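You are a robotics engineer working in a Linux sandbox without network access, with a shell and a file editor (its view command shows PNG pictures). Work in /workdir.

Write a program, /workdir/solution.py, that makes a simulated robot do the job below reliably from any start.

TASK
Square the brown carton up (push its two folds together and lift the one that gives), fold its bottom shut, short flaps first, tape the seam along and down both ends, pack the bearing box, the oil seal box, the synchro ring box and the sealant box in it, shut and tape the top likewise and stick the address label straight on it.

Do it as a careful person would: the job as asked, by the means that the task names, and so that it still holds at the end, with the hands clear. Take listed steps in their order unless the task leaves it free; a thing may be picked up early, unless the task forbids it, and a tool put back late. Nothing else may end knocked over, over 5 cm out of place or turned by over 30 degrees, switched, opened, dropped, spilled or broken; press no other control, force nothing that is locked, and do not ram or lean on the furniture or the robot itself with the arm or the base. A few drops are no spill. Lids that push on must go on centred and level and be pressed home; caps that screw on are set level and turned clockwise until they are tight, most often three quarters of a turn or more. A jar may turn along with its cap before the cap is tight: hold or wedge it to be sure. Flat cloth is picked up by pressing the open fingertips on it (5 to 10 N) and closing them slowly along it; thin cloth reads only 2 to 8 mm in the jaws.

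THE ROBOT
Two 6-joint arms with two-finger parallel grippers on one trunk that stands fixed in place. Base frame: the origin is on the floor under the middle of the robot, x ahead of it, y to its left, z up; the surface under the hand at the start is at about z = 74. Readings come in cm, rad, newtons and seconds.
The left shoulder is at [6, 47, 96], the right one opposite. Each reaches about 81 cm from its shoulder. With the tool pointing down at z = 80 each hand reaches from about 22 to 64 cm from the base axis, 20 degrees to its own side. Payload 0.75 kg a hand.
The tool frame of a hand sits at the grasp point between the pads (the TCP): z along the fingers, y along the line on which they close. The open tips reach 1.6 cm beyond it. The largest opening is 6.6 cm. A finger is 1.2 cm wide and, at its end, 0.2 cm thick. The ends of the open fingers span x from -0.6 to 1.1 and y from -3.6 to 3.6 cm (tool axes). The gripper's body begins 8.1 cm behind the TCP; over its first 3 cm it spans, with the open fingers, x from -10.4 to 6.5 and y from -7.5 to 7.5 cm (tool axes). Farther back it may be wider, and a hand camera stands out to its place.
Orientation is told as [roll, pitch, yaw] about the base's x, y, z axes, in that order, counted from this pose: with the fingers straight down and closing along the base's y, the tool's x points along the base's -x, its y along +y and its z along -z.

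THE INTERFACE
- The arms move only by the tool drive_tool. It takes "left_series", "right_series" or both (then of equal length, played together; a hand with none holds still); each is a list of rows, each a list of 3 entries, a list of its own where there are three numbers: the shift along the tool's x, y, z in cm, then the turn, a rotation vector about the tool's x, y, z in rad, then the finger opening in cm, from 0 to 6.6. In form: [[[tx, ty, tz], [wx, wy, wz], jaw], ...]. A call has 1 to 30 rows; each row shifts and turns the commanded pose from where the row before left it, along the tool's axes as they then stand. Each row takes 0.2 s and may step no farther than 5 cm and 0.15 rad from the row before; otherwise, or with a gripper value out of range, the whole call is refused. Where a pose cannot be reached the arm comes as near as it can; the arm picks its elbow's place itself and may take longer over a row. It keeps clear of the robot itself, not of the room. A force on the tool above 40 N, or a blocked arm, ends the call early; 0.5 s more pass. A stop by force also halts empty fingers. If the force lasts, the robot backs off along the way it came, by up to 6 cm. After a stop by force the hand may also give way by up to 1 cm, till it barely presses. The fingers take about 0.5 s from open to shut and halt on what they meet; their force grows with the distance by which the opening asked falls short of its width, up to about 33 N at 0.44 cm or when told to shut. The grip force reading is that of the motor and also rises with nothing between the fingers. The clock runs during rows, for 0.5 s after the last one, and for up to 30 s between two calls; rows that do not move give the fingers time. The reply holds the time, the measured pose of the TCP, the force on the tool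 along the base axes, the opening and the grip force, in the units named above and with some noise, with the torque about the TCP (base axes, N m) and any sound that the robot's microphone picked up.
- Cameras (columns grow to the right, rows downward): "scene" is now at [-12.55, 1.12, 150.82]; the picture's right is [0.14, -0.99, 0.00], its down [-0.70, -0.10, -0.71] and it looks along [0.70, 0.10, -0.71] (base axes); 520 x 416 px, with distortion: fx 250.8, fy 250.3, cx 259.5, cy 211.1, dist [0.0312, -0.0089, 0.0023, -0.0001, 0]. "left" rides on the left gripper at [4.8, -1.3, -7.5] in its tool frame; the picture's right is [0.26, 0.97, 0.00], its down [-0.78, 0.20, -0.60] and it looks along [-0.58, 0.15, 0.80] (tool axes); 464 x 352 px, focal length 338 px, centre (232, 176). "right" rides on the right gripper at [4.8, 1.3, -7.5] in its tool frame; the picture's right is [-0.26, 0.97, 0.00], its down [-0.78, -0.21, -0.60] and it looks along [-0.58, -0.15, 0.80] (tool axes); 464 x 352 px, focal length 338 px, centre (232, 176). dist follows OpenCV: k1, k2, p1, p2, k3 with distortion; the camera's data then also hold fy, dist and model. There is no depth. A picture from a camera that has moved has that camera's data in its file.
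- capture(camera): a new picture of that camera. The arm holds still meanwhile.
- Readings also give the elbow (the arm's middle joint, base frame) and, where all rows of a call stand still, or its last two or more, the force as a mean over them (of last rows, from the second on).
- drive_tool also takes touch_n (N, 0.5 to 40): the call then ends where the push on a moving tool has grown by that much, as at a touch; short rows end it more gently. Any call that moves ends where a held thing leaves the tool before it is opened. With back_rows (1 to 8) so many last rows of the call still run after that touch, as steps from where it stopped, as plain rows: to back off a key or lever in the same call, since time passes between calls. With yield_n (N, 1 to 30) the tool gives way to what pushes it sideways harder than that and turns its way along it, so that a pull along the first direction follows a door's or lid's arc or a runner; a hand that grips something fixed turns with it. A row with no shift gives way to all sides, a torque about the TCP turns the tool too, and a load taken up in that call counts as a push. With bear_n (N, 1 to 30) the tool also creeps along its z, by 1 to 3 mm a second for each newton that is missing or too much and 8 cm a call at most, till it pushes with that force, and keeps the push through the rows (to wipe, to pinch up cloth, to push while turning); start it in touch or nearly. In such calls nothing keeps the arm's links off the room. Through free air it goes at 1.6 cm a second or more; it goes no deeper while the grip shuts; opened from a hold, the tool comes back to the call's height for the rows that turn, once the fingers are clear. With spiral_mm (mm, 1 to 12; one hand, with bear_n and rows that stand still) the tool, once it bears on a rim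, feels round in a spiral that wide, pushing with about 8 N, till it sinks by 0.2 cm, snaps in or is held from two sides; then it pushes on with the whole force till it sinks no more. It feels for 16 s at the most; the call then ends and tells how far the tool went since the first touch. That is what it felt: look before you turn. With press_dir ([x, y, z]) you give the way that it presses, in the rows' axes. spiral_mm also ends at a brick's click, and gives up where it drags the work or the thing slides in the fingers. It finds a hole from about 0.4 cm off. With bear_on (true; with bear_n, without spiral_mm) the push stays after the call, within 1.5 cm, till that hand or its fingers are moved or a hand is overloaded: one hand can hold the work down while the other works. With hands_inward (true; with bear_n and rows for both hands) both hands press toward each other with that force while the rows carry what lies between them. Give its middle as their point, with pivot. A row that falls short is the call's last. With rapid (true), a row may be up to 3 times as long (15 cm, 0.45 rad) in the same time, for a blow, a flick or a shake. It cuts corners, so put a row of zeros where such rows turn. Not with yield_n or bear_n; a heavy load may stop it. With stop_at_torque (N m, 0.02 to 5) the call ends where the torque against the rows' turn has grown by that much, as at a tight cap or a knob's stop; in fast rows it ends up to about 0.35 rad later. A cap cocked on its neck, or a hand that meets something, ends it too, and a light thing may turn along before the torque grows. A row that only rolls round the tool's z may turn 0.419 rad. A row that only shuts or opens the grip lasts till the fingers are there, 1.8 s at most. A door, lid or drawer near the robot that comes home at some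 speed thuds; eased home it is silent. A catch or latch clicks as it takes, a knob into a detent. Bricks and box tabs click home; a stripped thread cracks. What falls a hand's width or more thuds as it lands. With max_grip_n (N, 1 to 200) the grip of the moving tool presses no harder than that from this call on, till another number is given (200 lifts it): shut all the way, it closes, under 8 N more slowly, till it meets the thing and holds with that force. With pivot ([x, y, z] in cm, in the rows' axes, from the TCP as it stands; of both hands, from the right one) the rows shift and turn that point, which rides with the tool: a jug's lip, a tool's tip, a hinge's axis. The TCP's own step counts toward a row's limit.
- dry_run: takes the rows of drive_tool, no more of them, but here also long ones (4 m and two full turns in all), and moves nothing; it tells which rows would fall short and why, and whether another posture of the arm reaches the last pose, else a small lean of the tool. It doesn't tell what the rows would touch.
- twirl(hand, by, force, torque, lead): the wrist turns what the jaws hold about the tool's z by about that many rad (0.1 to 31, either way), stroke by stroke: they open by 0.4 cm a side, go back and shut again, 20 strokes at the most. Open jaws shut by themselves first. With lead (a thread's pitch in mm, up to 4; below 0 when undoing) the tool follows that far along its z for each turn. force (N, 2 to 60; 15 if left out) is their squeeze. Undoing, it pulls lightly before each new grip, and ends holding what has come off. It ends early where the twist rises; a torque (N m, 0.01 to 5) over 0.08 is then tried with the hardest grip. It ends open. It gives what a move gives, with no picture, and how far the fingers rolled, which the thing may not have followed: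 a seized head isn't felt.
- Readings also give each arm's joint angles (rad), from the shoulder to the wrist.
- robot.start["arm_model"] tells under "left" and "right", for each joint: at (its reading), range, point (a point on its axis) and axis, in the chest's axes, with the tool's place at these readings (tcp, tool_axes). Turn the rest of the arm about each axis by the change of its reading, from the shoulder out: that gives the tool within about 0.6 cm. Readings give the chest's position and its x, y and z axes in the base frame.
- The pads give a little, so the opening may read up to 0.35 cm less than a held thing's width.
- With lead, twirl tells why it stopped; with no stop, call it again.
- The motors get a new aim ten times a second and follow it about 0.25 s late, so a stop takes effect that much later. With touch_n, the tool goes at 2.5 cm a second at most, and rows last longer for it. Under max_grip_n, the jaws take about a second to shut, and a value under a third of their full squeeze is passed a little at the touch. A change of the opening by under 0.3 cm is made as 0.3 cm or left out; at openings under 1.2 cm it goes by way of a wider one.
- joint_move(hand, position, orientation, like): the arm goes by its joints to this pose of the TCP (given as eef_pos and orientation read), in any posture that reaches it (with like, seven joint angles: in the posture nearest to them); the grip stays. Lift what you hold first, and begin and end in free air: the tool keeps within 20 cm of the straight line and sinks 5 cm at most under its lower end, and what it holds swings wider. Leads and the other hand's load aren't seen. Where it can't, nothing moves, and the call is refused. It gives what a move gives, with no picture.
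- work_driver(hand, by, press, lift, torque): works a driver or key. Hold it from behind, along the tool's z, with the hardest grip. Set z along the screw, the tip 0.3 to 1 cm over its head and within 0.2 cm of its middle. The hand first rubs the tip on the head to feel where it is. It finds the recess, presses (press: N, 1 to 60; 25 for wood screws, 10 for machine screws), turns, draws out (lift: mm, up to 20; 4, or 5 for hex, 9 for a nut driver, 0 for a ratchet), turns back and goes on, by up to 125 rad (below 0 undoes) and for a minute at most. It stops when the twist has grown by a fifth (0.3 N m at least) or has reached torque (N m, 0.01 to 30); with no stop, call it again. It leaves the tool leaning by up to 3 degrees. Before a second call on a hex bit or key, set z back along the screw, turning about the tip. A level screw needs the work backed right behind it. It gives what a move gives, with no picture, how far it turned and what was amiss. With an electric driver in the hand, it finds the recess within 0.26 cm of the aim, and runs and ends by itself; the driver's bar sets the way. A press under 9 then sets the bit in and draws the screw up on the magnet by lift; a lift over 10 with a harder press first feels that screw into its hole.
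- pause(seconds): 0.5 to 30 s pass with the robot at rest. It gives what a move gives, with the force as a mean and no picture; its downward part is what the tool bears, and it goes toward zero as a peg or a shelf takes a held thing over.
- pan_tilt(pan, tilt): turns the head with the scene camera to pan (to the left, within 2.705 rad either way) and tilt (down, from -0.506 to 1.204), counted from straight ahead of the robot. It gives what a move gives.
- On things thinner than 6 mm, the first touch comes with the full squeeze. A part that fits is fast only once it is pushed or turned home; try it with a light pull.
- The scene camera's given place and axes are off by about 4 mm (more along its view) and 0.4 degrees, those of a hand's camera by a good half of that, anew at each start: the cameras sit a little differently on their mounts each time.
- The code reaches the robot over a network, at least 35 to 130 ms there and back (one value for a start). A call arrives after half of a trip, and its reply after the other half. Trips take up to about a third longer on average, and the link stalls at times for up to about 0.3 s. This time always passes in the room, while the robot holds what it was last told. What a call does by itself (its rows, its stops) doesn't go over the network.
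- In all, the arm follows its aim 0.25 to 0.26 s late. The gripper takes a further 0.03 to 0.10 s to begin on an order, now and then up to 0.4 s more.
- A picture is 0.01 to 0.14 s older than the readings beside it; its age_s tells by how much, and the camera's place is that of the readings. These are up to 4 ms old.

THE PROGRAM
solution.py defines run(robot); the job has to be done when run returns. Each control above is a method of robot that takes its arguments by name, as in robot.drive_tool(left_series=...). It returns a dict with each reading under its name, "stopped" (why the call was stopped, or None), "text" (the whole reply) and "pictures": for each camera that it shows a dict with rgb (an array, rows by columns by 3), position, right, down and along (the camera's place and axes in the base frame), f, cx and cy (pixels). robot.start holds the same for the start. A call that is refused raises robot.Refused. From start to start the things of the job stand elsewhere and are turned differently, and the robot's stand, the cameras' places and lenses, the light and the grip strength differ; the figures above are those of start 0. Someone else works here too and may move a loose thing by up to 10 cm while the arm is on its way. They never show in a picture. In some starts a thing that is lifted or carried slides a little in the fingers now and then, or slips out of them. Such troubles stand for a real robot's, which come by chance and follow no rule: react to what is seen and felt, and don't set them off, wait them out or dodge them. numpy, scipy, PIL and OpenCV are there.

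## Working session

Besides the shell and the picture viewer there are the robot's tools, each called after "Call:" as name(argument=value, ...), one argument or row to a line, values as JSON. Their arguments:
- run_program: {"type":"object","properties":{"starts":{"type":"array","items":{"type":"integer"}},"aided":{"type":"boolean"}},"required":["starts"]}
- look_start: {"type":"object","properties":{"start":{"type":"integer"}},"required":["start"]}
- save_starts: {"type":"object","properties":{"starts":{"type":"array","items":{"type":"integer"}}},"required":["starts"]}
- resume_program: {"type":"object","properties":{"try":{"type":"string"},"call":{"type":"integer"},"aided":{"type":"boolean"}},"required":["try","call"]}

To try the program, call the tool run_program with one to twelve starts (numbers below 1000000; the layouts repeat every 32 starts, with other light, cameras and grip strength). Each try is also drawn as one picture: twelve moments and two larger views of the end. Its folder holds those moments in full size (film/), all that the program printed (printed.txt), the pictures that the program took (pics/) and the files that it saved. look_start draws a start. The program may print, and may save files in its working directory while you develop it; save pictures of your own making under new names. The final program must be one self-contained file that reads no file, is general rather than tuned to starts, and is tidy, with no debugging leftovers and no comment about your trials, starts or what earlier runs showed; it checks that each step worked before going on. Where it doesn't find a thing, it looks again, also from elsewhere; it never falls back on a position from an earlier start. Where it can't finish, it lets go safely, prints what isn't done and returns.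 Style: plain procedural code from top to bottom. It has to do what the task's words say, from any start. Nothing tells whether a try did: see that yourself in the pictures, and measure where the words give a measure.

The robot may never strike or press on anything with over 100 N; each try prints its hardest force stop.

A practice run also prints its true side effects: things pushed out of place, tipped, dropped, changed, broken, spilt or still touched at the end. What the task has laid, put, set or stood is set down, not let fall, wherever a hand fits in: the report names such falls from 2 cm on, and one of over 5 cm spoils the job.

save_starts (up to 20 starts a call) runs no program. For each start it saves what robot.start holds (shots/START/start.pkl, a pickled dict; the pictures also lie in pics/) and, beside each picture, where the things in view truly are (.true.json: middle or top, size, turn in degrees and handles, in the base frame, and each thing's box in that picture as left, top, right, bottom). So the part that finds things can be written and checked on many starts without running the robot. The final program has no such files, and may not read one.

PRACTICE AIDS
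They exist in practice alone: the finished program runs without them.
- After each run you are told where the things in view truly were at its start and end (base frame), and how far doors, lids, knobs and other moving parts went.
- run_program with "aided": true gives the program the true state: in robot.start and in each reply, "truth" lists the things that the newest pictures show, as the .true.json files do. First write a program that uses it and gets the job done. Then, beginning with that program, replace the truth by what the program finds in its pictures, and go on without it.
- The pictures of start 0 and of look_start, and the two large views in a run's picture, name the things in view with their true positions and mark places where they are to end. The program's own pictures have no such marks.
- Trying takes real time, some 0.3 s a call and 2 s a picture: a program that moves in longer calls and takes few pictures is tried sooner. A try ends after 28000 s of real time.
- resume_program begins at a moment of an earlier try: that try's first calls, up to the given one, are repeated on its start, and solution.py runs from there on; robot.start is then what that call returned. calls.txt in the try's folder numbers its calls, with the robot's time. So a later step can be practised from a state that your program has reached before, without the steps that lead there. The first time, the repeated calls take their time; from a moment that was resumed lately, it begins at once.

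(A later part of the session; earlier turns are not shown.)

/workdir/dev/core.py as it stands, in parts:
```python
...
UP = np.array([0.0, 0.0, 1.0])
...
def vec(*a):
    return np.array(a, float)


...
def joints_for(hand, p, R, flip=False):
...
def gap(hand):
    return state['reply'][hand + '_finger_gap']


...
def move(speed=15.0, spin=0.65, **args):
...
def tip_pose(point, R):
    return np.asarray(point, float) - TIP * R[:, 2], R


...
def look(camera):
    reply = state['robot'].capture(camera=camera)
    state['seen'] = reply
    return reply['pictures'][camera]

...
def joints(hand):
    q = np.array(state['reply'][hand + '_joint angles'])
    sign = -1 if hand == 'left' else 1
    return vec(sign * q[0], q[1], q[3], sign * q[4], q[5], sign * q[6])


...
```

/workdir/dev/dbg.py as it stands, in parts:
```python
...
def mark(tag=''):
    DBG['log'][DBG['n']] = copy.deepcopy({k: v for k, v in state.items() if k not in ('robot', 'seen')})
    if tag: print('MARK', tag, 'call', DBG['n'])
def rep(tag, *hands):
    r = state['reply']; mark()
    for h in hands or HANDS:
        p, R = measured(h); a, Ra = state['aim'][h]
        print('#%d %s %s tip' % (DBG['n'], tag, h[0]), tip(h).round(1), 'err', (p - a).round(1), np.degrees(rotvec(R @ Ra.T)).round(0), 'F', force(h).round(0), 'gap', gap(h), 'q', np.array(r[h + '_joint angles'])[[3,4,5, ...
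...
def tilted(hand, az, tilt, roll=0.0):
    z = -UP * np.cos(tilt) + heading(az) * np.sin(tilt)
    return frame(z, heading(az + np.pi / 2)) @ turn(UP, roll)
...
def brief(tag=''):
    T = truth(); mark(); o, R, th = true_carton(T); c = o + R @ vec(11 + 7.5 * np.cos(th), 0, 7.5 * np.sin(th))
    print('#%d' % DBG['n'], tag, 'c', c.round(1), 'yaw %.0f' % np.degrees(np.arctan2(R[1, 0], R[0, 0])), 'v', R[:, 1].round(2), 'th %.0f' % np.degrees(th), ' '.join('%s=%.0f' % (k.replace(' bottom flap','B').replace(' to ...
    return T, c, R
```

```bash
cd /workdir; ls; cat dev/core.py
```

```text
dev
pics
runs
shots
solution.py
start0
import numpy as np
import cv2
from scipy.spatial.transform import Rotation as Rot

TABLE = 74.0
UP = np.array([0.0, 0.0, 1.0])
TIP = 1.6
DOWN_POSE = np.diag([-1.0, 1.0, -1.0])
HANDS = ('left', 'right')
SHOULDER = {'left': np.array([6.0, 47.0, 96.0]), 'right': np.array([6.0, -47.0, 96.0])}
UPPER, FORE, HAND, ELBOW_KINK = 30.59, 30.0, 20.0, 0.196

state = {}


def vec(*a):
    return np.array(a, float)


def unit(v):
    return np.asarray(v, float) / np.linalg.norm(v)


def turn(axis, angle):
    return Rot.from_rotvec(unit(axis) * angle).as_matrix()


def rotvec(R):
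    return Rot.from_matrix(R).as_rotvec()


def heading(a):
    return vec(np.cos(a), np.sin(a), 0.0)


def wrap(a, period=2 * np.pi):
    return (a + period / 2) % period - period / 2


def frame(z, y):
    z = unit(z)
    y = unit(y - z * (np.asarray(y) @ z))
    return np.stack([np.cross(y, z), y, z], 1)


def joints_for(hand, p, R, flip=False):
    w = np.asarray(p) - HAND * R[:, 2] - SHOULDER[hand]
    d = np.linalg.norm(w)
    c = (d * d - UPPER ** 2 - FORE ** 2) / (2 * UPPER * FORE)
    bend = np.arccos(np.clip(c, -1, 1))
    a1 = np.arctan2(w[1], w[0])
    lean = np.arctan2(np.hypot(w[0], w[1]), w[2]) - np.arctan2(FORE * np.sin(bend), UPPER + FORE * np.cos(bend))
    F = turn(UP, a1) @ turn([0, 1, 0], lean + bend)
    M = F.T @ R
    q6 = np.arccos(np.clip(M[2, 2], -1, 1))
    q5, q7 = np.arctan2(M[1, 2], M[0, 2]), np.arctan2(M[2, 1], -M[2, 0])
    if flip:
        q5, q6, q7 = wrap(q5 + np.pi), -q6, wrap(q7 + np.pi)
    return vec(a1, lean - ELBOW_KINK, bend + ELBOW_KINK, q5, q6, q7, d)


def slack(hand, p, R, flip=False):
    q = joints_for(hand, p, R, flip)
    return min((59.6 - q[6]) / 10, 1.2 - q[1], 3.0 - abs(q[3]), 2.15 - q[4], q[4] + 1.8, 3.0 - abs(q[5]))


def note(reply):
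    state['reply'] = reply
    return reply


def measured(hand):
    r = state['reply']
    return np.array(r[hand + '_eef_pos'], float), Rot.from_euler('xyz', r[hand + '_orientation']).as_matrix() @ DOWN_POSE


def force(hand):
    r = state['reply']
    return np.array(r.get(hand + '_mean force', r[hand + '_contact_force']), float)


def gap(hand):
    return state['reply'][hand + '_finger_gap']


def begin(robot):
    state['robot'] = robot
    note(robot.start)
    state['aim'] = {h: measured(h) for h in HANDS}
    state['jaw'] = {h: gap(h) for h in HANDS}


def drive(poses, **options):
    count = max(len(v) for v in poses.values())
    reply = None
    for first in range(0, count, 30):
        series = {}
        for h, path in poses.items():
            p, R = state['aim'][h]
            rows = []
            for i in range(first, min(count, first + 30)):
                p1, R1, jaw = path[min(i, len(path) - 1)]
                jaw = state['jaw'][h] if jaw is None else float(np.clip(jaw, 0, 6.6))
                rows.append([(R.T @ (p1 - p)).tolist(), rotvec(R.T @ R1).tolist(), jaw])
                p, R, state['jaw'][h] = p1, R1, jaw
            series[h + '_series'] = rows
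            state['aim'][h] = (p, R)
        reply = note(state['robot'].drive_tool(**series, **options))
        if 'out of reach' in reply['text']:
            print('OUT OF REACH', [l for l in reply['text'].split('\n') if 'out of reach' in l])
        if reply['stopped']:
            state['aim'] = {h: measured(h) for h in HANDS}
            break
    return reply['stopped']


def line(a, b, n):
    w = rotvec(a[1].T @ b[1])
    return [(a[0] + (b[0] - a[0]) * k / n, a[1] @ Rot.from_rotvec(w * k / n).as_matrix(), b[2]) for k in range(1, n + 1)]


def move(speed=15.0, spin=0.65, **args):
    goals = {h: args.pop(h) for h in HANDS if h in args}
    goals = {h: [g] if isinstance(g, tuple) else g for h, g in goals.items()}
    last = {h: state['aim'][h] for h in goals}
    poses = {h: [] for h in goals}
    for i in range(max(len(g) for g in goals.values())):
        to = {}
        for h, g in goals.items():
            g = g[min(i, len(g) - 1)]
            to[h] = (last[h][0] if g[0] is None else np.asarray(g[0], float),
                     last[h][1] if len(g) < 2 or g[1] is None else g[1], g[2] if len(g) > 2 else None)
        n = max(max(np.linalg.norm(to[h][0] - last[h][0]) / (0.2 * speed),
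                    np.linalg.norm(rotvec(last[h][1].T @ to[h][1])) / (0.2 * spin)) for h in goals)
        for h in goals:
            poses[h] += line(last[h], to[h], max(1, int(np.ceil(n - 1e-6))))
        last = to
    return drive(poses, **args)


def jaws(hand, opening, rows=3, **options):
    return drive({hand: [state['aim'][hand] + (opening,)] * rows}, **options)


def tip_pose(point, R):
    return np.asarray(point, float) - TIP * R[:, 2], R


def tip(hand):
    p, R = measured(hand)
    return p + TIP * R[:, 2]


def look(camera):
    reply = state['robot'].capture(camera=camera)
    state['seen'] = reply
    return reply['pictures'][camera]

def pose_for(hand, q):
    lean = q[1] + ELBOW_KINK
    S = turn(UP, q[0])
    F = S @ turn([0, 1, 0], q[1] + q[2])
    R = F @ turn(UP, q[3]) @ turn([0, 1, 0], q[4]) @ turn(UP, q[5])
    return SHOULDER[hand] + UPPER * S @ vec(np.sin(lean), 0, np.cos(lean)) + FORE * F[:, 2] + HAND * R[:, 2], R


def joints(hand):
    q = np.array(state['reply'][hand + '_joint angles'])
    sign = -1 if hand == 'left' else 1
    return vec(sign * q[0], q[1], q[3], sign * q[4], q[5], sign * q[6])


def swing(hand, p, R, flip=False):
    q = joints_for(hand, p, R, flip)
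    sign = -1 if hand == 'left' else 1
    note(state['robot'].joint_move(hand=hand, position=np.asarray(p, float).tolist(),
                                   orientation=Rot.from_matrix(R @ DOWN_POSE).as_euler('xyz').tolist(),
                                   like=[sign * q[0], q[1], 0.0, q[2], sign * q[3], q[4], sign * q[5]]))
    state['aim'][hand] = (np.asarray(p, float), R)
    return state['reply']['stopped']
```

```bash
cd /workdir; cat dev/dbg.py; cat dev/mk.sh; cat dev/cam.py; tail -80 solution.py
```

```text
np.set_printoptions(precision=2, suppress=True, linewidth=190)
import pickle, copy, glob, os
DBG = {'n': 0, 'log': {}, 'calls': []}
class Proxy:
    def __init__(s, r): s.r = r; s.start = r.start; s.Refused = r.Refused
    def __getattr__(s, name):
        f = getattr(s.r, name)
        def g(**k):
            if name == 'capture': mark()
            out = f(**k); DBG['n'] += 1
            if name == 'capture': mark()
            DBG['calls'].append((DBG['n'], name, copy.deepcopy(state.get('aim')), {a: b for a, b in k.items() if 'series' not in a}, {a: b for a, b in out.items() if a != 'pictures'}))
            return out
        return g
def snap(force=False):
    pass
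def mark(tag=''):
    DBG['log'][DBG['n']] = copy.deepcopy({k: v for k, v in state.items() if k not in ('robot', 'seen')})
    if tag: print('MARK', tag, 'call', DBG['n'])
def rep(tag, *hands):
    r = state['reply']; mark()
    for h in hands or HANDS:
        p, R = measured(h); a, Ra = state['aim'][h]
        print('#%d %s %s tip' % (DBG['n'], tag, h[0]), tip(h).round(1), 'err', (p - a).round(1), np.degrees(rotvec(R @ Ra.T)).round(0), 'F', force(h).round(0), 'gap', gap(h), 'q', np.array(r[h + '_joint angles'])[[3,4,5,6]].round(1), (r['stopped'] or '')[:100])
def truth(cam='scene'):
    look(cam)
    return {t['name'].replace('brown carton ', ''): t for t in state['seen'].get('truth', [])}
def show(tag='', cam='scene'):
    T = truth(cam); mark()
    print('#%d' % DBG['n'], tag, 'TRUTH', ' '.join('%s=%.0f' % (k.replace(' bottom flap','B').replace(' top flap','T').replace(' wall','W'), t['now']) for k, t in sorted(T.items()) if 'now' in t and (abs(t['now']) > 0.5)), [(T[k].get('top', T[k].get('centre')), T[k].get('yaw'), T[k].get('tilt')) for k in ('inside', 'brown carton', 'red tape gun') if k in T])
    return T
def tilted(hand, az, tilt, roll=0.0):
    z = -UP * np.cos(tilt) + heading(az) * np.sin(tilt)
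    return frame(z, heading(az + np.pi / 2)) @ turn(UP, roll)
def dev_begin(robot, frm=None, call=None, real=None):
    begin(Proxy(robot))
    if frm is not None:
        d = glob.glob('/workdir/runs/%03d_*' % frm)[0]
        log = pickle.load(open(d + '/log.pkl', 'rb'))['log']
        state.update(log[call]); DBG["n"] = real or call
        DBG['log'] = {k: v for k, v in log.items() if k <= call}
        if 'left_eef_pos' in robot.start: note(robot.start)
def dev_end():
    mark(); pickle.dump(DBG, open('log.pkl', 'wb'))
def run(robot):
    dev_begin(robot, *FROM)
    try: main(state["robot"])
    finally: dev_end()
FROM = ()
def settle(hand, p, R, rounds=2, tol=0.25):
    for _ in range(rounds):
        m, Rm = measured(hand)
        if np.linalg.norm(m - p) < tol: break
        a, Ra = state['aim'][hand]
        move(**{hand: (a + (p - m), Ra)}, speed=5)
def touch(hand, d, dist, n=5):
    a, Ra = state['aim'][hand]
    s = move(**{hand: (a + unit(d) * dist, Ra)}, speed=2.5, touch_n=n)
    return s
def nudge(hand, d, speed=4, **k):
    a, Ra = state['aim'][hand]
    return move(**{hand: (a + np.asarray(d, float), Ra)}, speed=speed, **k)
def flat_carton(T):
    t = T['inside']; a = np.radians(t['yaw']); u = heading(a); v = heading(a + np.pi / 2)
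    c = vec(t['top'][0], t['top'][1], 74) + 4.5 * v
    return a, u, v, c - 11 * u
def true_carton(T):
    """origin A (fold, mid wall, inner face), axes u (A->B), v (toward top), n (front->back), wall angle"""
    th = None
    for k in ('left wall', 'right wall'):
        if k in T: th = np.radians(T[k]['now'])
    if 'back wall' in T: th = np.radians(180 - T['back wall']['now'])
    if th is None: th = np.pi / 2
    X, Y, Z = np.eye(3); e = vec(np.cos(th), 0, np.sin(th)); ne = vec(-np.sin(th), 0, np.cos(th))
    mid = {'front': (11 * X - .175 * Z, -X, 5.05), 'right': (22 * X + 7.5 * e - .175 * ne, -e, 4.68), 'back': (11 * X + 15 * e + .175 * Z, X, 5.05), 'left': (7.5 * e + .175 * ne, e, 4.68)}
    m, w = [], []
    for n, (c, ax, d) in mid.items():
        for end, sg in (('bottom', -1), ('top', 1)):
            t = T.get('%s %s flap' % (n, end))
            if t: m += [c + sg * d * Y, c + sg * d * Y - sg * 6 * ax]; w += [vec(*t['pivot']), vec(*t['pivot']) + 6 * vec(*t['axis'])]
        t = T.get(n + ' wall')
        if t: m += [c, c - 6 * Y]; w += [vec(*t['centre']), vec(*t['centre']) + 6 * vec(*t['axis'])]
    m, w = np.array(m), np.array(w)
    R = Rot.align_vectors(w - w.mean(0), m - m.mean(0))[0].as_matrix()
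    o = w.mean(0) - R @ m.mean(0)
    res = np.abs(m @ R.T + o - w).max()
    if res > 0.4: print('carton fit', res)
    return o, R, th
def flat_carton(T):
    o, R, th = true_carton(T)
    a = np.arctan2(R[1, 0], R[0, 0])
    return a, heading(a), heading(a + np.pi / 2), vec(o[0], o[1], 74)
def true_gun(T):
    t = T['red tape gun']; G = turn(UP, np.radians(t['yaw']))
    return vec(*t['centre']) + G @ vec(14.15, -5.05, 0), G
def gun_tool(p, G): return (p + G @ state['grip'][0], G @ state['grip'][1])
def gun_in_hand(T):
    t = T['red tape gun']; p, R = measured('right')
    return (R.T @ (vec(*t['centre']) - p)).round(1), (R.T @ (vec(*t['handles'][0]) - p)).round(1), t['tilt']
def gun_R(t, psi):
    X = -np.cos(psi) * UP + np.sin(psi) * t; Y = -np.sin(psi) * UP - np.cos(psi) * t
    return np.stack([X, Y, np.cross(X, Y)], 1)
def roller():
    p, R = measured('right'); G = R @ state['grip'][1].T
    return p - G @ state['grip'][0]
def take_gun(T):
    p, G = true_gun(T); g = gun_tool(p, G)
    move(right=[(g[0] + 14 * UP, g[1], 5.0), (g[0] + 5 * UP, g[1])]); settle('right', g[0] + 5 * UP, g[1])
    nudge('right', -5.2 * UP); rep('at handle', 'right'); look('right')
    jaws('right', 0, 5); rep('grip', 'right')
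    return p, G
def true_grip(T):
    c, h, _ = gun_in_hand(T); Y = vec(0, 1, 0)
    X = unit((c - h) * vec(1, 0, 1)); G = np.stack([X, Y, np.cross(X, Y)], 1)
    o = c + G @ vec(14.15, -5.05, 0)
    state['grip'] = (G.T @ -o, G.T); print('grip', state['grip'][0], 'tau', np.degrees(np.arcsin(X[2])).round())
def true_roller(T):
    t = T['red tape gun']; p, R = measured('right'); Gm = R @ state['grip'][1].T
    d = vec(*t['centre']) - vec(*t['handles'][0])
    G = Rot.align_vectors([d, Gm[:, 1]], [vec(9.3, 1.75, 0), vec(0, 1, 0)], weights=[1, 10])[0].as_matrix()
    return (vec(*t['centre']) + G @ vec(14.15, -5.05, 0)).round(1)
def clamp_pose(hand, c, u, d, cone, half):
    s = 1 if hand == 'left' else -1
    z = s * u * np.cos(cone) - d * np.sin(cone)
    x = -unit(d - z * (d @ z))
    return tip_pose(c - s * half * u, np.stack([x, np.cross(z, x), z], 1))
def true_box(T):
    o, R, th = true_carton(T)
    c = o + R @ vec(11 + 7.5 * np.cos(th), 0, 7.5 * np.sin(th))
    print('box c', c.round(1), 'u', R[:, 0].round(2), 'v', R[:, 1].round(2), 'th', np.degrees(th).round())
    return c, R, th
def brief(tag=''):
    T = truth(); mark(); o, R, th = true_carton(T); c = o + R @ vec(11 + 7.5 * np.cos(th), 0, 7.5 * np.sin(th))
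    print('#%d' % DBG['n'], tag, 'c', c.round(1), 'yaw %.0f' % np.degrees(np.arctan2(R[1, 0], R[0, 0])), 'v', R[:, 1].round(2), 'th %.0f' % np.degrees(th), ' '.join('%s=%.0f' % (k.replace(' bottom flap','B').replace(' top flap','T'), t['now']) for k, t in sorted(T.items()) if 'flap' in k and abs(t['now']) > 1.5), [k for k in T if 'tape' in k and 'gun' not in k] or '')
    return T, c, R
#!/bin/bash
# mk.sh parts... < body   -> solution.py
cd /workdir; { for f in "$@"; do cat dev/$f.py; done; cat; } > solution.py; python3 -m py_compile solution.py && rm -rf __pycache__


def project(pic, points):
    d = np.asarray(points, float) - pic['position']
    z = np.maximum(d @ pic['along'], 1e-3)
    x, y = d @ pic['right'] / z, d @ pic['down'] / z
    if 'dist' in pic:
        k1, k2, p1, p2, k3 = pic['dist']
        r2 = np.minimum(x * x + y * y, 3.0)
        s = 1 + r2 * (k1 + r2 * (k2 + r2 * k3))
        x, y = x * s + 2 * p1 * x * y + p2 * (r2 + 2 * x * x), y * s + p1 * (r2 + 2 * y * y) + 2 * p2 * x * y
    return np.stack([pic['cx'] + pic['f'] * x, pic['cy'] + pic.get('fy', pic['f']) * y], -1)


def plan_view(pic, z, box, step):
    xs, ys = np.arange(box[0], box[1], step), np.arange(box[2], box[3], step)
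    grid = np.stack(np.broadcast_arrays(xs[:, None], ys[None, :], z), -1)
    uv = project(pic, grid).astype(np.float32)
    return cv2.remap(pic['rgb'], uv[..., 0], uv[..., 1], cv2.INTER_LINEAR), grid
    mid = {'front': (11 * X - .175 * Z, -X, 5.05), 'right': (22 * X + 7.5 * e - .175 * ne, -e, 4.68), 'back': (11 * X + 15 * e + .175 * Z, X, 5.05), 'left': (7.5 * e + .175 * ne, e, 4.68)}
    m, w = [], []
    for n, (c, ax, d) in mid.items():
        for end, sg in (('bottom', -1), ('top', 1)):
            t = T.get('%s %s flap' % (n, end))
            if t: m += [c + sg * d * Y, c + sg * d * Y - sg * 6 * ax]; w += [vec(*t['pivot']), vec(*t['pivot']) + 6 * vec(*t['axis'])]
        t = T.get(n + ' wall')
        if t: m += [c, c - 6 * Y]; w += [vec(*t['centre']), vec(*t['centre']) + 6 * vec(*t['axis'])]
    m, w = np.array(m), np.array(w)
    R = Rot.align_vectors(w - w.mean(0), m - m.mean(0))[0].as_matrix()
    o = w.mean(0) - R @ m.mean(0)
    res = np.abs(m @ R.T + o - w).max()
    if res > 0.4: print('carton fit', res)
    return o, R, th
def flat_carton(T):
    o, R, th = true_carton(T)
    a = np.arctan2(R[1, 0], R[0, 0])
    return a, heading(a), heading(a + np.pi / 2), vec(o[0], o[1], 74)
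def true_gun(T):
    t = T['red tape gun']; G = turn(UP, np.radians(t['yaw']))
    return vec(*t['centre']) + G @ vec(14.15, -5.05, 0), G
def gun_tool(p, G): return (p + G @ state['grip'][0], G @ state['grip'][1])
def gun_in_hand(T):
    t = T['red tape gun']; p, R = measured('right')
    return (R.T @ (vec(*t['centre']) - p)).round(1), (R.T @ (vec(*t['handles'][0]) - p)).round(1), t['tilt']
def gun_R(t, psi):
    X = -np.cos(psi) * UP + np.sin(psi) * t; Y = -np.sin(psi) * UP - np.cos(psi) * t
    return np.stack([X, Y, np.cross(X, Y)], 1)
def roller():
    p, R = measured('right'); G = R @ state['grip'][1].T
    return p - G @ state['grip'][0]
def take_gun(T):
    p, G = true_gun(T); g = gun_tool(p, G)
    move(right=[(g[0] + 14 * UP, g[1], 5.0), (g[0] + 5 * UP, g[1])]); settle('right', g[0] + 5 * UP, g[1])
    nudge('right', -5.2 * UP); rep('at handle', 'right'); look('right')
    jaws('right', 0, 5); rep('grip', 'right')
    return p, G
def true_grip(T):
    c, h, _ = gun_in_hand(T); Y = vec(0, 1, 0)
    X = unit((c - h) * vec(1, 0, 1)); G = np.stack([X, Y, np.cross(X, Y)], 1)
    o = c + G @ vec(14.15, -5.05, 0)
    state['grip'] = (G.T @ -o, G.T); print('grip', state['grip'][0], 'tau', np.degrees(np.arcsin(X[2])).round())
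def true_roller(T):
    t = T['red tape gun']; p, R = measured('right'); Gm = R @ state['grip'][1].T
    d = vec(*t['centre']) - vec(*t['handles'][0])
    G = Rot.align_vectors([d, Gm[:, 1]], [vec(9.3, 1.75, 0), vec(0, 1, 0)], weights=[1, 10])[0].as_matrix()
    return (vec(*t['centre']) + G @ vec(14.15, -5.05, 0)).round(1)
def clamp_pose(hand, c, u, d, cone, half):
    s = 1 if hand == 'left' else -1
    z = s * u * np.cos(cone) - d * np.sin(cone)
    x = -unit(d - z * (d @ z))
    return tip_pose(c - s * half * u, np.stack([x, np.cross(z, x), z], 1))
def true_box(T):
    o, R, th = true_carton(T)
    c = o + R @ vec(11 + 7.5 * np.cos(th), 0, 7.5 * np.sin(th))
    print('box c', c.round(1), 'u', R[:, 0].round(2), 'v', R[:, 1].round(2), 'th', np.degrees(th).round())
    return c, R, th
def brief(tag=''):
    T = truth(); mark(); o, R, th = true_carton(T); c = o + R @ vec(11 + 7.5 * np.cos(th), 0, 7.5 * np.sin(th))
    print('#%d' % DBG['n'], tag, 'c', c.round(1), 'yaw %.0f' % np.degrees(np.arctan2(R[1, 0], R[0, 0])), 'v', R[:, 1].round(2), 'th %.0f' % np.degrees(th), ' '.join('%s=%.0f' % (k.replace(' bottom flap','B').replace(' top flap','T'), t['now']) for k, t in sorted(T.items()) if 'flap' in k and abs(t['now']) > 1.5), [k for k in T if 'tape' in k and 'gun' not in k] or '')
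    return T, c, R
FROM=(35,109)
def main(robot):
    T,c,R=brief(); f=-R[:,0]; n=np.cross(UP,f); az=np.arctan2(f[1],f[0]); top=c+5.05*UP
    RL=tilted('left',az-np.pi/2,1.0); RR=tilted('right',az+np.pi/2,0.8)
    def arc(s,al,r,x=0): 
        al=np.radians(al); return top+x*f+s*n*(7.5-r*np.sin(al)+.35*np.cos(al))+UP*(r*np.cos(al)+.35*np.sin(al))
    L=lambda al,r=5.2: tip_pose(arc(1,al,r)+.5*UP*0,RL)
    Q=lambda al,r=5.2: tip_pose(arc(-1,al,r),RR)
    print(joints('right'),joints_for('right',*Q(0)),joints_for('right',*Q(0),True))
    move(right=(vec(42,-28,110),None,0)); swing('right',*tip_pose(arc(-1,-40,11),RR))
    move(left=L(5,8)+(4.5,),right=Q(-25,6))
    move(left=[L(20,5.6),L(40,5.0),L(60,4.8),L(80,5),L(110,5.4)],speed=5); rep('left down','left'); brief()
    move(right=[Q(-5,5.3),Q(20,4.9),Q(45,4.6)],speed=5); rep('r45','right'); brief()
    move(right=[Q(70,4.7),Q(90,5),Q(112,5.4)],speed=5); rep('right down','right'); brief()
    P=lambda y,z: tip_pose(top+y*n+z*UP,RL)
    move(left=[P(2.3,1.4),P(-2.5,1.4)],speed=5); rep('over','left'); brief()
    move(left=P(-2.2,-1.5),speed=5); rep('press','left'); brief()
    move(right=[Q(70,5.2),Q(0,10)],speed=8); brief('held'); look('right')
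    mark('held')
```

```bash
cd /workdir; grep -n "def main" -A40 runs/035_start15/solution.py | tail -32; grep -n "def main" -A30 runs/025_start15/solution.py | tail -30;  grep -n "def main" -A30 runs/026_start15/solution.py | tail -30; ls runs/035_start15
```

```text
319:def main(robot):
320-    T,c,R=brief(); f=-R[:,0]; n=np.cross(UP,f); az=np.arctan2(f[1],f[0])
321-    Rh=tilted('right',az,0.62,np.pi/2); top=c+5.0*UP
322-    Hh=lambda b,x=5.7: tip_pose(top+x*f-3*n+b*UP-3.45*Rh[:,1],Rh)
323-    RL=tilted('left',az-np.pi/2,1.45); RR=tilted('right',az+np.pi/2,1.45); RL2=tilted('left',az-np.pi/2,1.3)
324-    L=lambda a,b,Rr=RL,x=6.5: tip_pose(top+(7.5-a)*n+b*UP+x*f,Rr)
325-    move(right=Hh(12)+(6.6,),left=L(-3,13)+(0,))
326-    move(right=Hh(4),left=L(2,10)); brief('ready')
327-    move(right=Hh(-1.8,5),speed=5); rep('hold','right'); brief()
328-    move(left=[L(*k) for k in ((1.8,7.5),(3.5,6.3),(5,5.3))],speed=5); rep('l','left'); brief()
329-    for a,b in ((6.3,4.2),(7,3)):
330-        move(left=L(a,b),speed=5); rep(str((a,b)),'left'); brief()
331-    move(right=Hh(14),speed=8); brief('out')
332-    move(left=L(6,-0.5),speed=5); rep('down','left'); brief()
333-    move(left=[L(5,6),L(-3,12)],speed=8); brief('rel')
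334-    mark('one')
305:def main(robot):
306-    a,u,v,A=state['geo']; P=lambda s,w,z: A+s*u+w*v+z*UP
307-    true_grip(truth())
308-    t=heading(np.radians(200)); Gw=gun_R(t,-0.3); S=P(27,8,0)
309-    for s in (0,16): print(joints_for('right',*gun_tool(S+s*t+2.4*UP,Gw)))
310-    RL=tilted('left',a,0.7)
311-    move(left=tip_pose(P(9,0,6),RL),right=(vec(38,-38,104),None))
312-    move(right=gun_tool(S+10*UP,Gw)); rep('over','right'); T=truth(); print(gun_in_hand(T), roller(), true_roller(T))
313-    move(left=tip_pose(P(9,0,-0.5),RL),speed=4); rep('pin','left'); look('left')
314-    for z in (4,2.4,1.8,1.2):
315-        move(right=gun_tool(S+z*UP,Gw),speed=3); rep('z%.1f'%z,'right'); print(roller(), state['reply']['right_moment'])
316-    look('left'); T=truth(); print(gun_in_hand(T), true_roller(T))
317-    for s in (3,6,10,14):
318-        move(right=gun_tool(S+s*t+1.2*UP,Gw),speed=4); rep('s%d'%s,'right'); look('left'); T=truth(); print(roller(), true_roller(T), state['reply']['right_moment'],gun_in_hand(T))
319-    print([l for l in state['reply']['text'].split('\n') if 'sound' in l])
320-    print([ (t['name']) for t in state['seen']['truth'] if 'carton' not in t['name']])
305:def main(robot):
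306-    a,u,v,A=state['geo']; P=lambda s,w,z: A+s*u+w*v+z*UP
307-    t=heading(np.radians(200)); Gw=gun_R(t,-0.3); S=P(27,8,0)
308-    move(right=gun_tool(S+0.0*UP,Gw),speed=3); rep('press','right')
309-    move(right=gun_tool(S+5*t+0.0*UP,Gw),speed=3); rep('roll','right'); look('left')
310-    move(right=gun_tool(S+5*t+5*UP,Gw),speed=5); look('left')
311-    for psi,s0 in ((25,6),(50,10)):
312-        Gw=gun_R(t,np.radians(psi)); print(joints_for('right',*gun_tool(S+s0*t+2.4*UP,Gw)))
313-        move(right=[gun_tool(S+s0*t+5*UP,Gw)]); 
314-        move(right=gun_tool(S+s0*t+0.0*UP,Gw),speed=3); rep('press','right'); look('left')
315-        move(right=gun_tool(S+(s0+4)*t+0.0*UP,Gw),speed=3); rep('roll','right')
316-        move(right=gun_tool(S+(s0+4)*t+5*UP,Gw),speed=5); rep('up','right'); look('left')
317-    look('scene')
calls.txt
film
film.png
log.pkl
pics
printed.txt
solution.py
```

```bash
cd /workdir; dev/mk.sh core dbg <<'EOF'
FROM=(35,109)
def main(robot):
    T,c,R=brief(); f=-R[:,0]; n=np.cross(UP,f); az=np.arctan2(f[1],f[0]); top=c+5.05*UP
    print([ (k,t.get('centre'),t.get('yaw')) for k,t in T.items() if 'gun' in k], gap('left'),gap('right'))
    RR=tilted('right',az-np.pi/2,0.45,-np.pi/2)
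    Q=lambda a,b,x=4: tip_pose(top+x*f-(7.5-a)*n+b*UP,RR)
    print(joints('right'),joints_for('right',*Q(-2,11)),joints_for('right',*Q(4.6,-1)), joints_for('right',*Q(4.6,-1),True))
    RL=tilted('left',az-np.pi/2,1.25)
    def L(al,extra=0,x=-5,lead=2.2):
        al=np.radians(al); e=top+x*f+n*(7.5-7.5*np.sin(al))+UP*(7.5*np.cos(al)+extra)
        return tip_pose(e+lead*RL[:,2]-0.0*RL[:,0]+0.9*UP,RL)
    print(joints('left'),joints_for('left',*L(38)),joints_for('left',*L(90)))
    move(right=(vec(42,-22,108),None,0)); move(right=Q(-2,11),left=L(38,4)+(0,))
    move(right=[Q(*k) for k in ((-1.8,6.6),(0,6),(1.5,5.2))],speed=6); rep('r1','right'); brief()
    move(right=[Q(*k) for k in ((3,4.2),(4.3,2.5),(4.6,0),(4.6,-1.5))],speed=6); rep('r2','right'); brief()
    move(left=[L(38,.5),L(50),L(65),L(80),L(90)],speed=6); rep('l1','left'); brief()
    move(left=L(90,-3),speed=6); rep('l2','left'); brief()
    move(right=Q(3,12),speed=8); rep('held'); brief(); look('right'); look('left')
    mark('held')
EOF
```

```text
(no output)
```

Call:
resume_program(
  try="035_start15",
  call=109,
  aided=true,
)

```text
start 15: the program ran to its end; ended at 140 s after 15 calls; force stops 1, the hardest at 40 N; side effects: sp carton front bottom is still touched; sp carton back bottom is still touched; picture: runs/037_start15/film.png
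truly, at the start (base frame, cm): brown carton middle [42.5, -2.5, 74.2], turned -90.0 degrees; bearing box middle [33.5, 17.7, 76.0], turned -86.0 degrees; brown carton inside top [38.0, -2.5, 81.8], turned -90.0 degrees; oil seal box middle [33.8, 27.3, 75.9], turned -95.0 degrees; synchro ring box middle [47.5, 17.7, 76.4], turned -93.0 degrees; sealant box middle [47.0, 27.3, 76.3], turned 2.0 degrees; address label middle [63.4, 18.0, 81.5], turned -90.0 degrees; order board middle [42.0, 22.5, 74.4], turned -90.0 degrees; brown carton left bottom flap middle [34.0, 1.0, 74.8], turned to 0.0 degrees (shut 90.0, open 0.0); brown carton front bottom flap middle [33.6, -2.5, 74.2], turned to 0.0 degrees (shut 90.0, open 0.0); brown carton back bottom flap middle [33.6, -17.5, 75.1], turned to 0.0 degrees (shut 90.0, open 0.0); brown carton left wall middle [42.5, 1.0, 74.8], turned to 2.0 degrees (shut 90.0, open 0.0); brown carton back wall middle [42.5, -17.5, 75.1], turned to 178.0 degrees (shut 90.0, open 0.0); brown carton left top flap middle [51.0, 1.0, 74.8], turned to 0.0 degrees (shut 90.0, open 0.0); label feeder middle [66.0, 18.0, 77.7], turned -90.0 degrees; brown carton front top flap middle [51.4, -2.5, 74.2], turned to 0.0 degrees (shut 90.0, open 0.0)
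truly, at the end (base frame, cm): brown carton middle [38.8, -2.3, 87.1], turned -165.0 degrees; bearing box middle [34.3, 18.4, 76.0], turned -82.0 degrees; oil seal box middle [34.0, 27.9, 75.9], turned -91.0 degrees; synchro ring box middle [48.8, 20.3, 76.4], turned -85.0 degrees; sealant box middle [47.1, 28.8, 76.3], turned 6.0 degrees; address label middle [63.4, 18.0, 81.5], turned -90.0 degrees; brown carton back bottom flap middle [42.2, -15.1, 94.6], turned to 39.8 degrees (shut 90.0, open 0.0); brown carton right bottom flap middle [33.7, -11.9, 91.7], turned to 86.7 degrees (shut 90.0, open 0.0); brown carton front bottom flap middle [39.6, -5.4, 94.5], turned to 50.7 degrees (shut 90.0, open 0.0); brown carton back wall middle [42.8, -17.1, 86.5], turned to 90.4 degrees (shut 90.0, open 0.0); brown carton right wall middle [30.0, -12.7, 86.8], turned to 89.6 degrees (shut 90.0, open 0.0); brown carton back top flap middle [42.5, -16.2, 77.7], turned to 9.7 degrees (shut 90.0, open 0.0); brown carton right top flap middle [29.9, -12.4, 78.3], turned to -0.0 degrees (shut 90.0, open 0.0); brown carton front top flap middle [38.7, -1.9, 78.2], turned to -1.2 degrees (shut 90.0, open 0.0); red tape gun middle [44.9, -40.4, 76.9], turned 0.0 degrees; carton leaflet middle [74.0, -18.0, 87.3], turned -90.0 degrees
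truly, parts that move: brown carton left bottom flap turns from 90 (shut) to 0 (open) degrees: 0 at the start, 0 to 88.4 on the way, 87.2 at the end; brown carton front bottom flap turns from 90 (shut) to 0 (open) degrees: 0 at the start, 0 to 50.7 on the way, 50.7 at the end; brown carton back bottom flap turns from 90 (shut) to 0 (open) degrees: 0 at the start, 0 to 40.1 on the way, 39.8 at the end; brown carton left wall turns from 90 (shut) to 0 (open) degrees: 2 at the start, 2 to 89.9 on the way, 89.6 at the end; brown carton back wall turns from 90 (shut) to 0 (open) degrees: 178 at the start, 90.1 to 178 on the way, 90.4 at the end; brown carton left top flap turns from 90 (shut) to 0 (open) degrees: 0 at the start, 0 to 0 on the way, -0 at the end; brown carton front top flap turns from 90 (shut) to 0 (open) degrees: 0 at the start, -2.8 to 1.1 on the way, -1.2 at the end; brown carton right bottom flap turns from 90 (shut) to 0 (open) degrees: 82.8 at the start, 82.8 to 86.7 on the way, 86.7 at the end
#110  c [ 40.7 -13.9  86.6] yaw -177 v [ 0.  0. -1.] th 88 frontB=38 leftB=88 rightB=83 
[] 0.0 6.59
[ 0.86  0.17  1.53 -0.52  1.06  2.55] [ 0.71  0.57  0.86 -0.38  1.97  0.55 57.29] [ 0.8   0.78  0.89 -0.33  1.78  0.73 57.02] [ 0.8   0.78  0.89  2.81 -1.78 -2.41 57.02]
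[-0.59  0.61  1.35 -1.69  0.94  1.94] [-0.95  0.6   1.41 -1.68  0.53  1.89 49.83] [-0.98  0.78  1.3  -1.81  0.52  2.03 51.62]
#113 r1 r tip [ 45.1 -20.4  98.4] err [ 0.1 -0.7  1.5] [ 0. -2. -1.] F [-11. -11.   5.] gap 0.0 q [ 0.9 -0.4  1.9  0.7] 
#114  c [ 40.8 -13.2  86.6] yaw -177 v [ 0.  0. -1.] th 88 backB=8 backT=-2 frontB=35 leftB=88 rightB=83 
#115 r2 r tip [ 45.3 -16.5  91.6] err [0.3 0.1 1.5] [ 1. -2.  0.] F [ 5.  4. 11.] gap 0.0 q [ 0.9 -0.3  1.8  0.7] 
#116  c [40.1 -7.1 86.6] yaw -169 v [ 0.  0. -1.] th 90 backB=27 frontB=31 leftB=85 rightB=84 
#117 l1 l tip [ 36.7 -16.   97.4] err [0.9 0.3 5.4] [-4. -1.  1.] F [-8. 15. 24.] gap 0.0 q [ 1.3  1.8  0.5 -2. ] 
#118  c [40.7 -9.6 86.6] yaw -165 v [-0.    0.01 -1.  ] th 90 backB=38 backT=12 frontB=40 frontT=-3 leftB=86 rightB=86 
#119 l2 l tip [ 36.6 -16.5  97.3] err [0. 0. 0.] [0. 0. 0.] F [-2.  3.  2.] gap 0.0 q [ 1.3  1.9  0.5 -2.1] stopped in row 3 (left hand): the force on the tool passed its limit at 40 N (the readings are from 
#120  c [40.8 -9.9 86.7] yaw -165 v [-0.01  0.02 -1.  ] th 90 backB=40 backT=12 frontB=50 leftB=87 rightB=87 
OUT OF REACH ['right hand out of reach, approached as far as the arm can: row 8 (row 8: joint 5 at its end (1 is at the shoulder); short by 0.6 cm and 0.0 rad)']
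#121 held l tip [ 36.7 -16.6  97.4] err [ 0.  -0.   0.1] [-0. -0. -0.] F [-2.  0.  2.] gap 0.0 q [ 1.3  1.9  0.5 -2.1] 
#121 held r tip [ 45.2 -18.1 103.3] err [ 0.2  0.1 -0.4] [ 1. -1.  0.] F [-12. -13.  -7.] gap 0.0 q [ 0.4 -0.4  2.2  0.5] 
#122  c [40.8 -9.8 86.8] yaw -164 v [-0.01  0.03 -1.  ] th 90 backB=40 backT=10 frontB=51 leftB=87 rightB=87 
MARK held call 124
```

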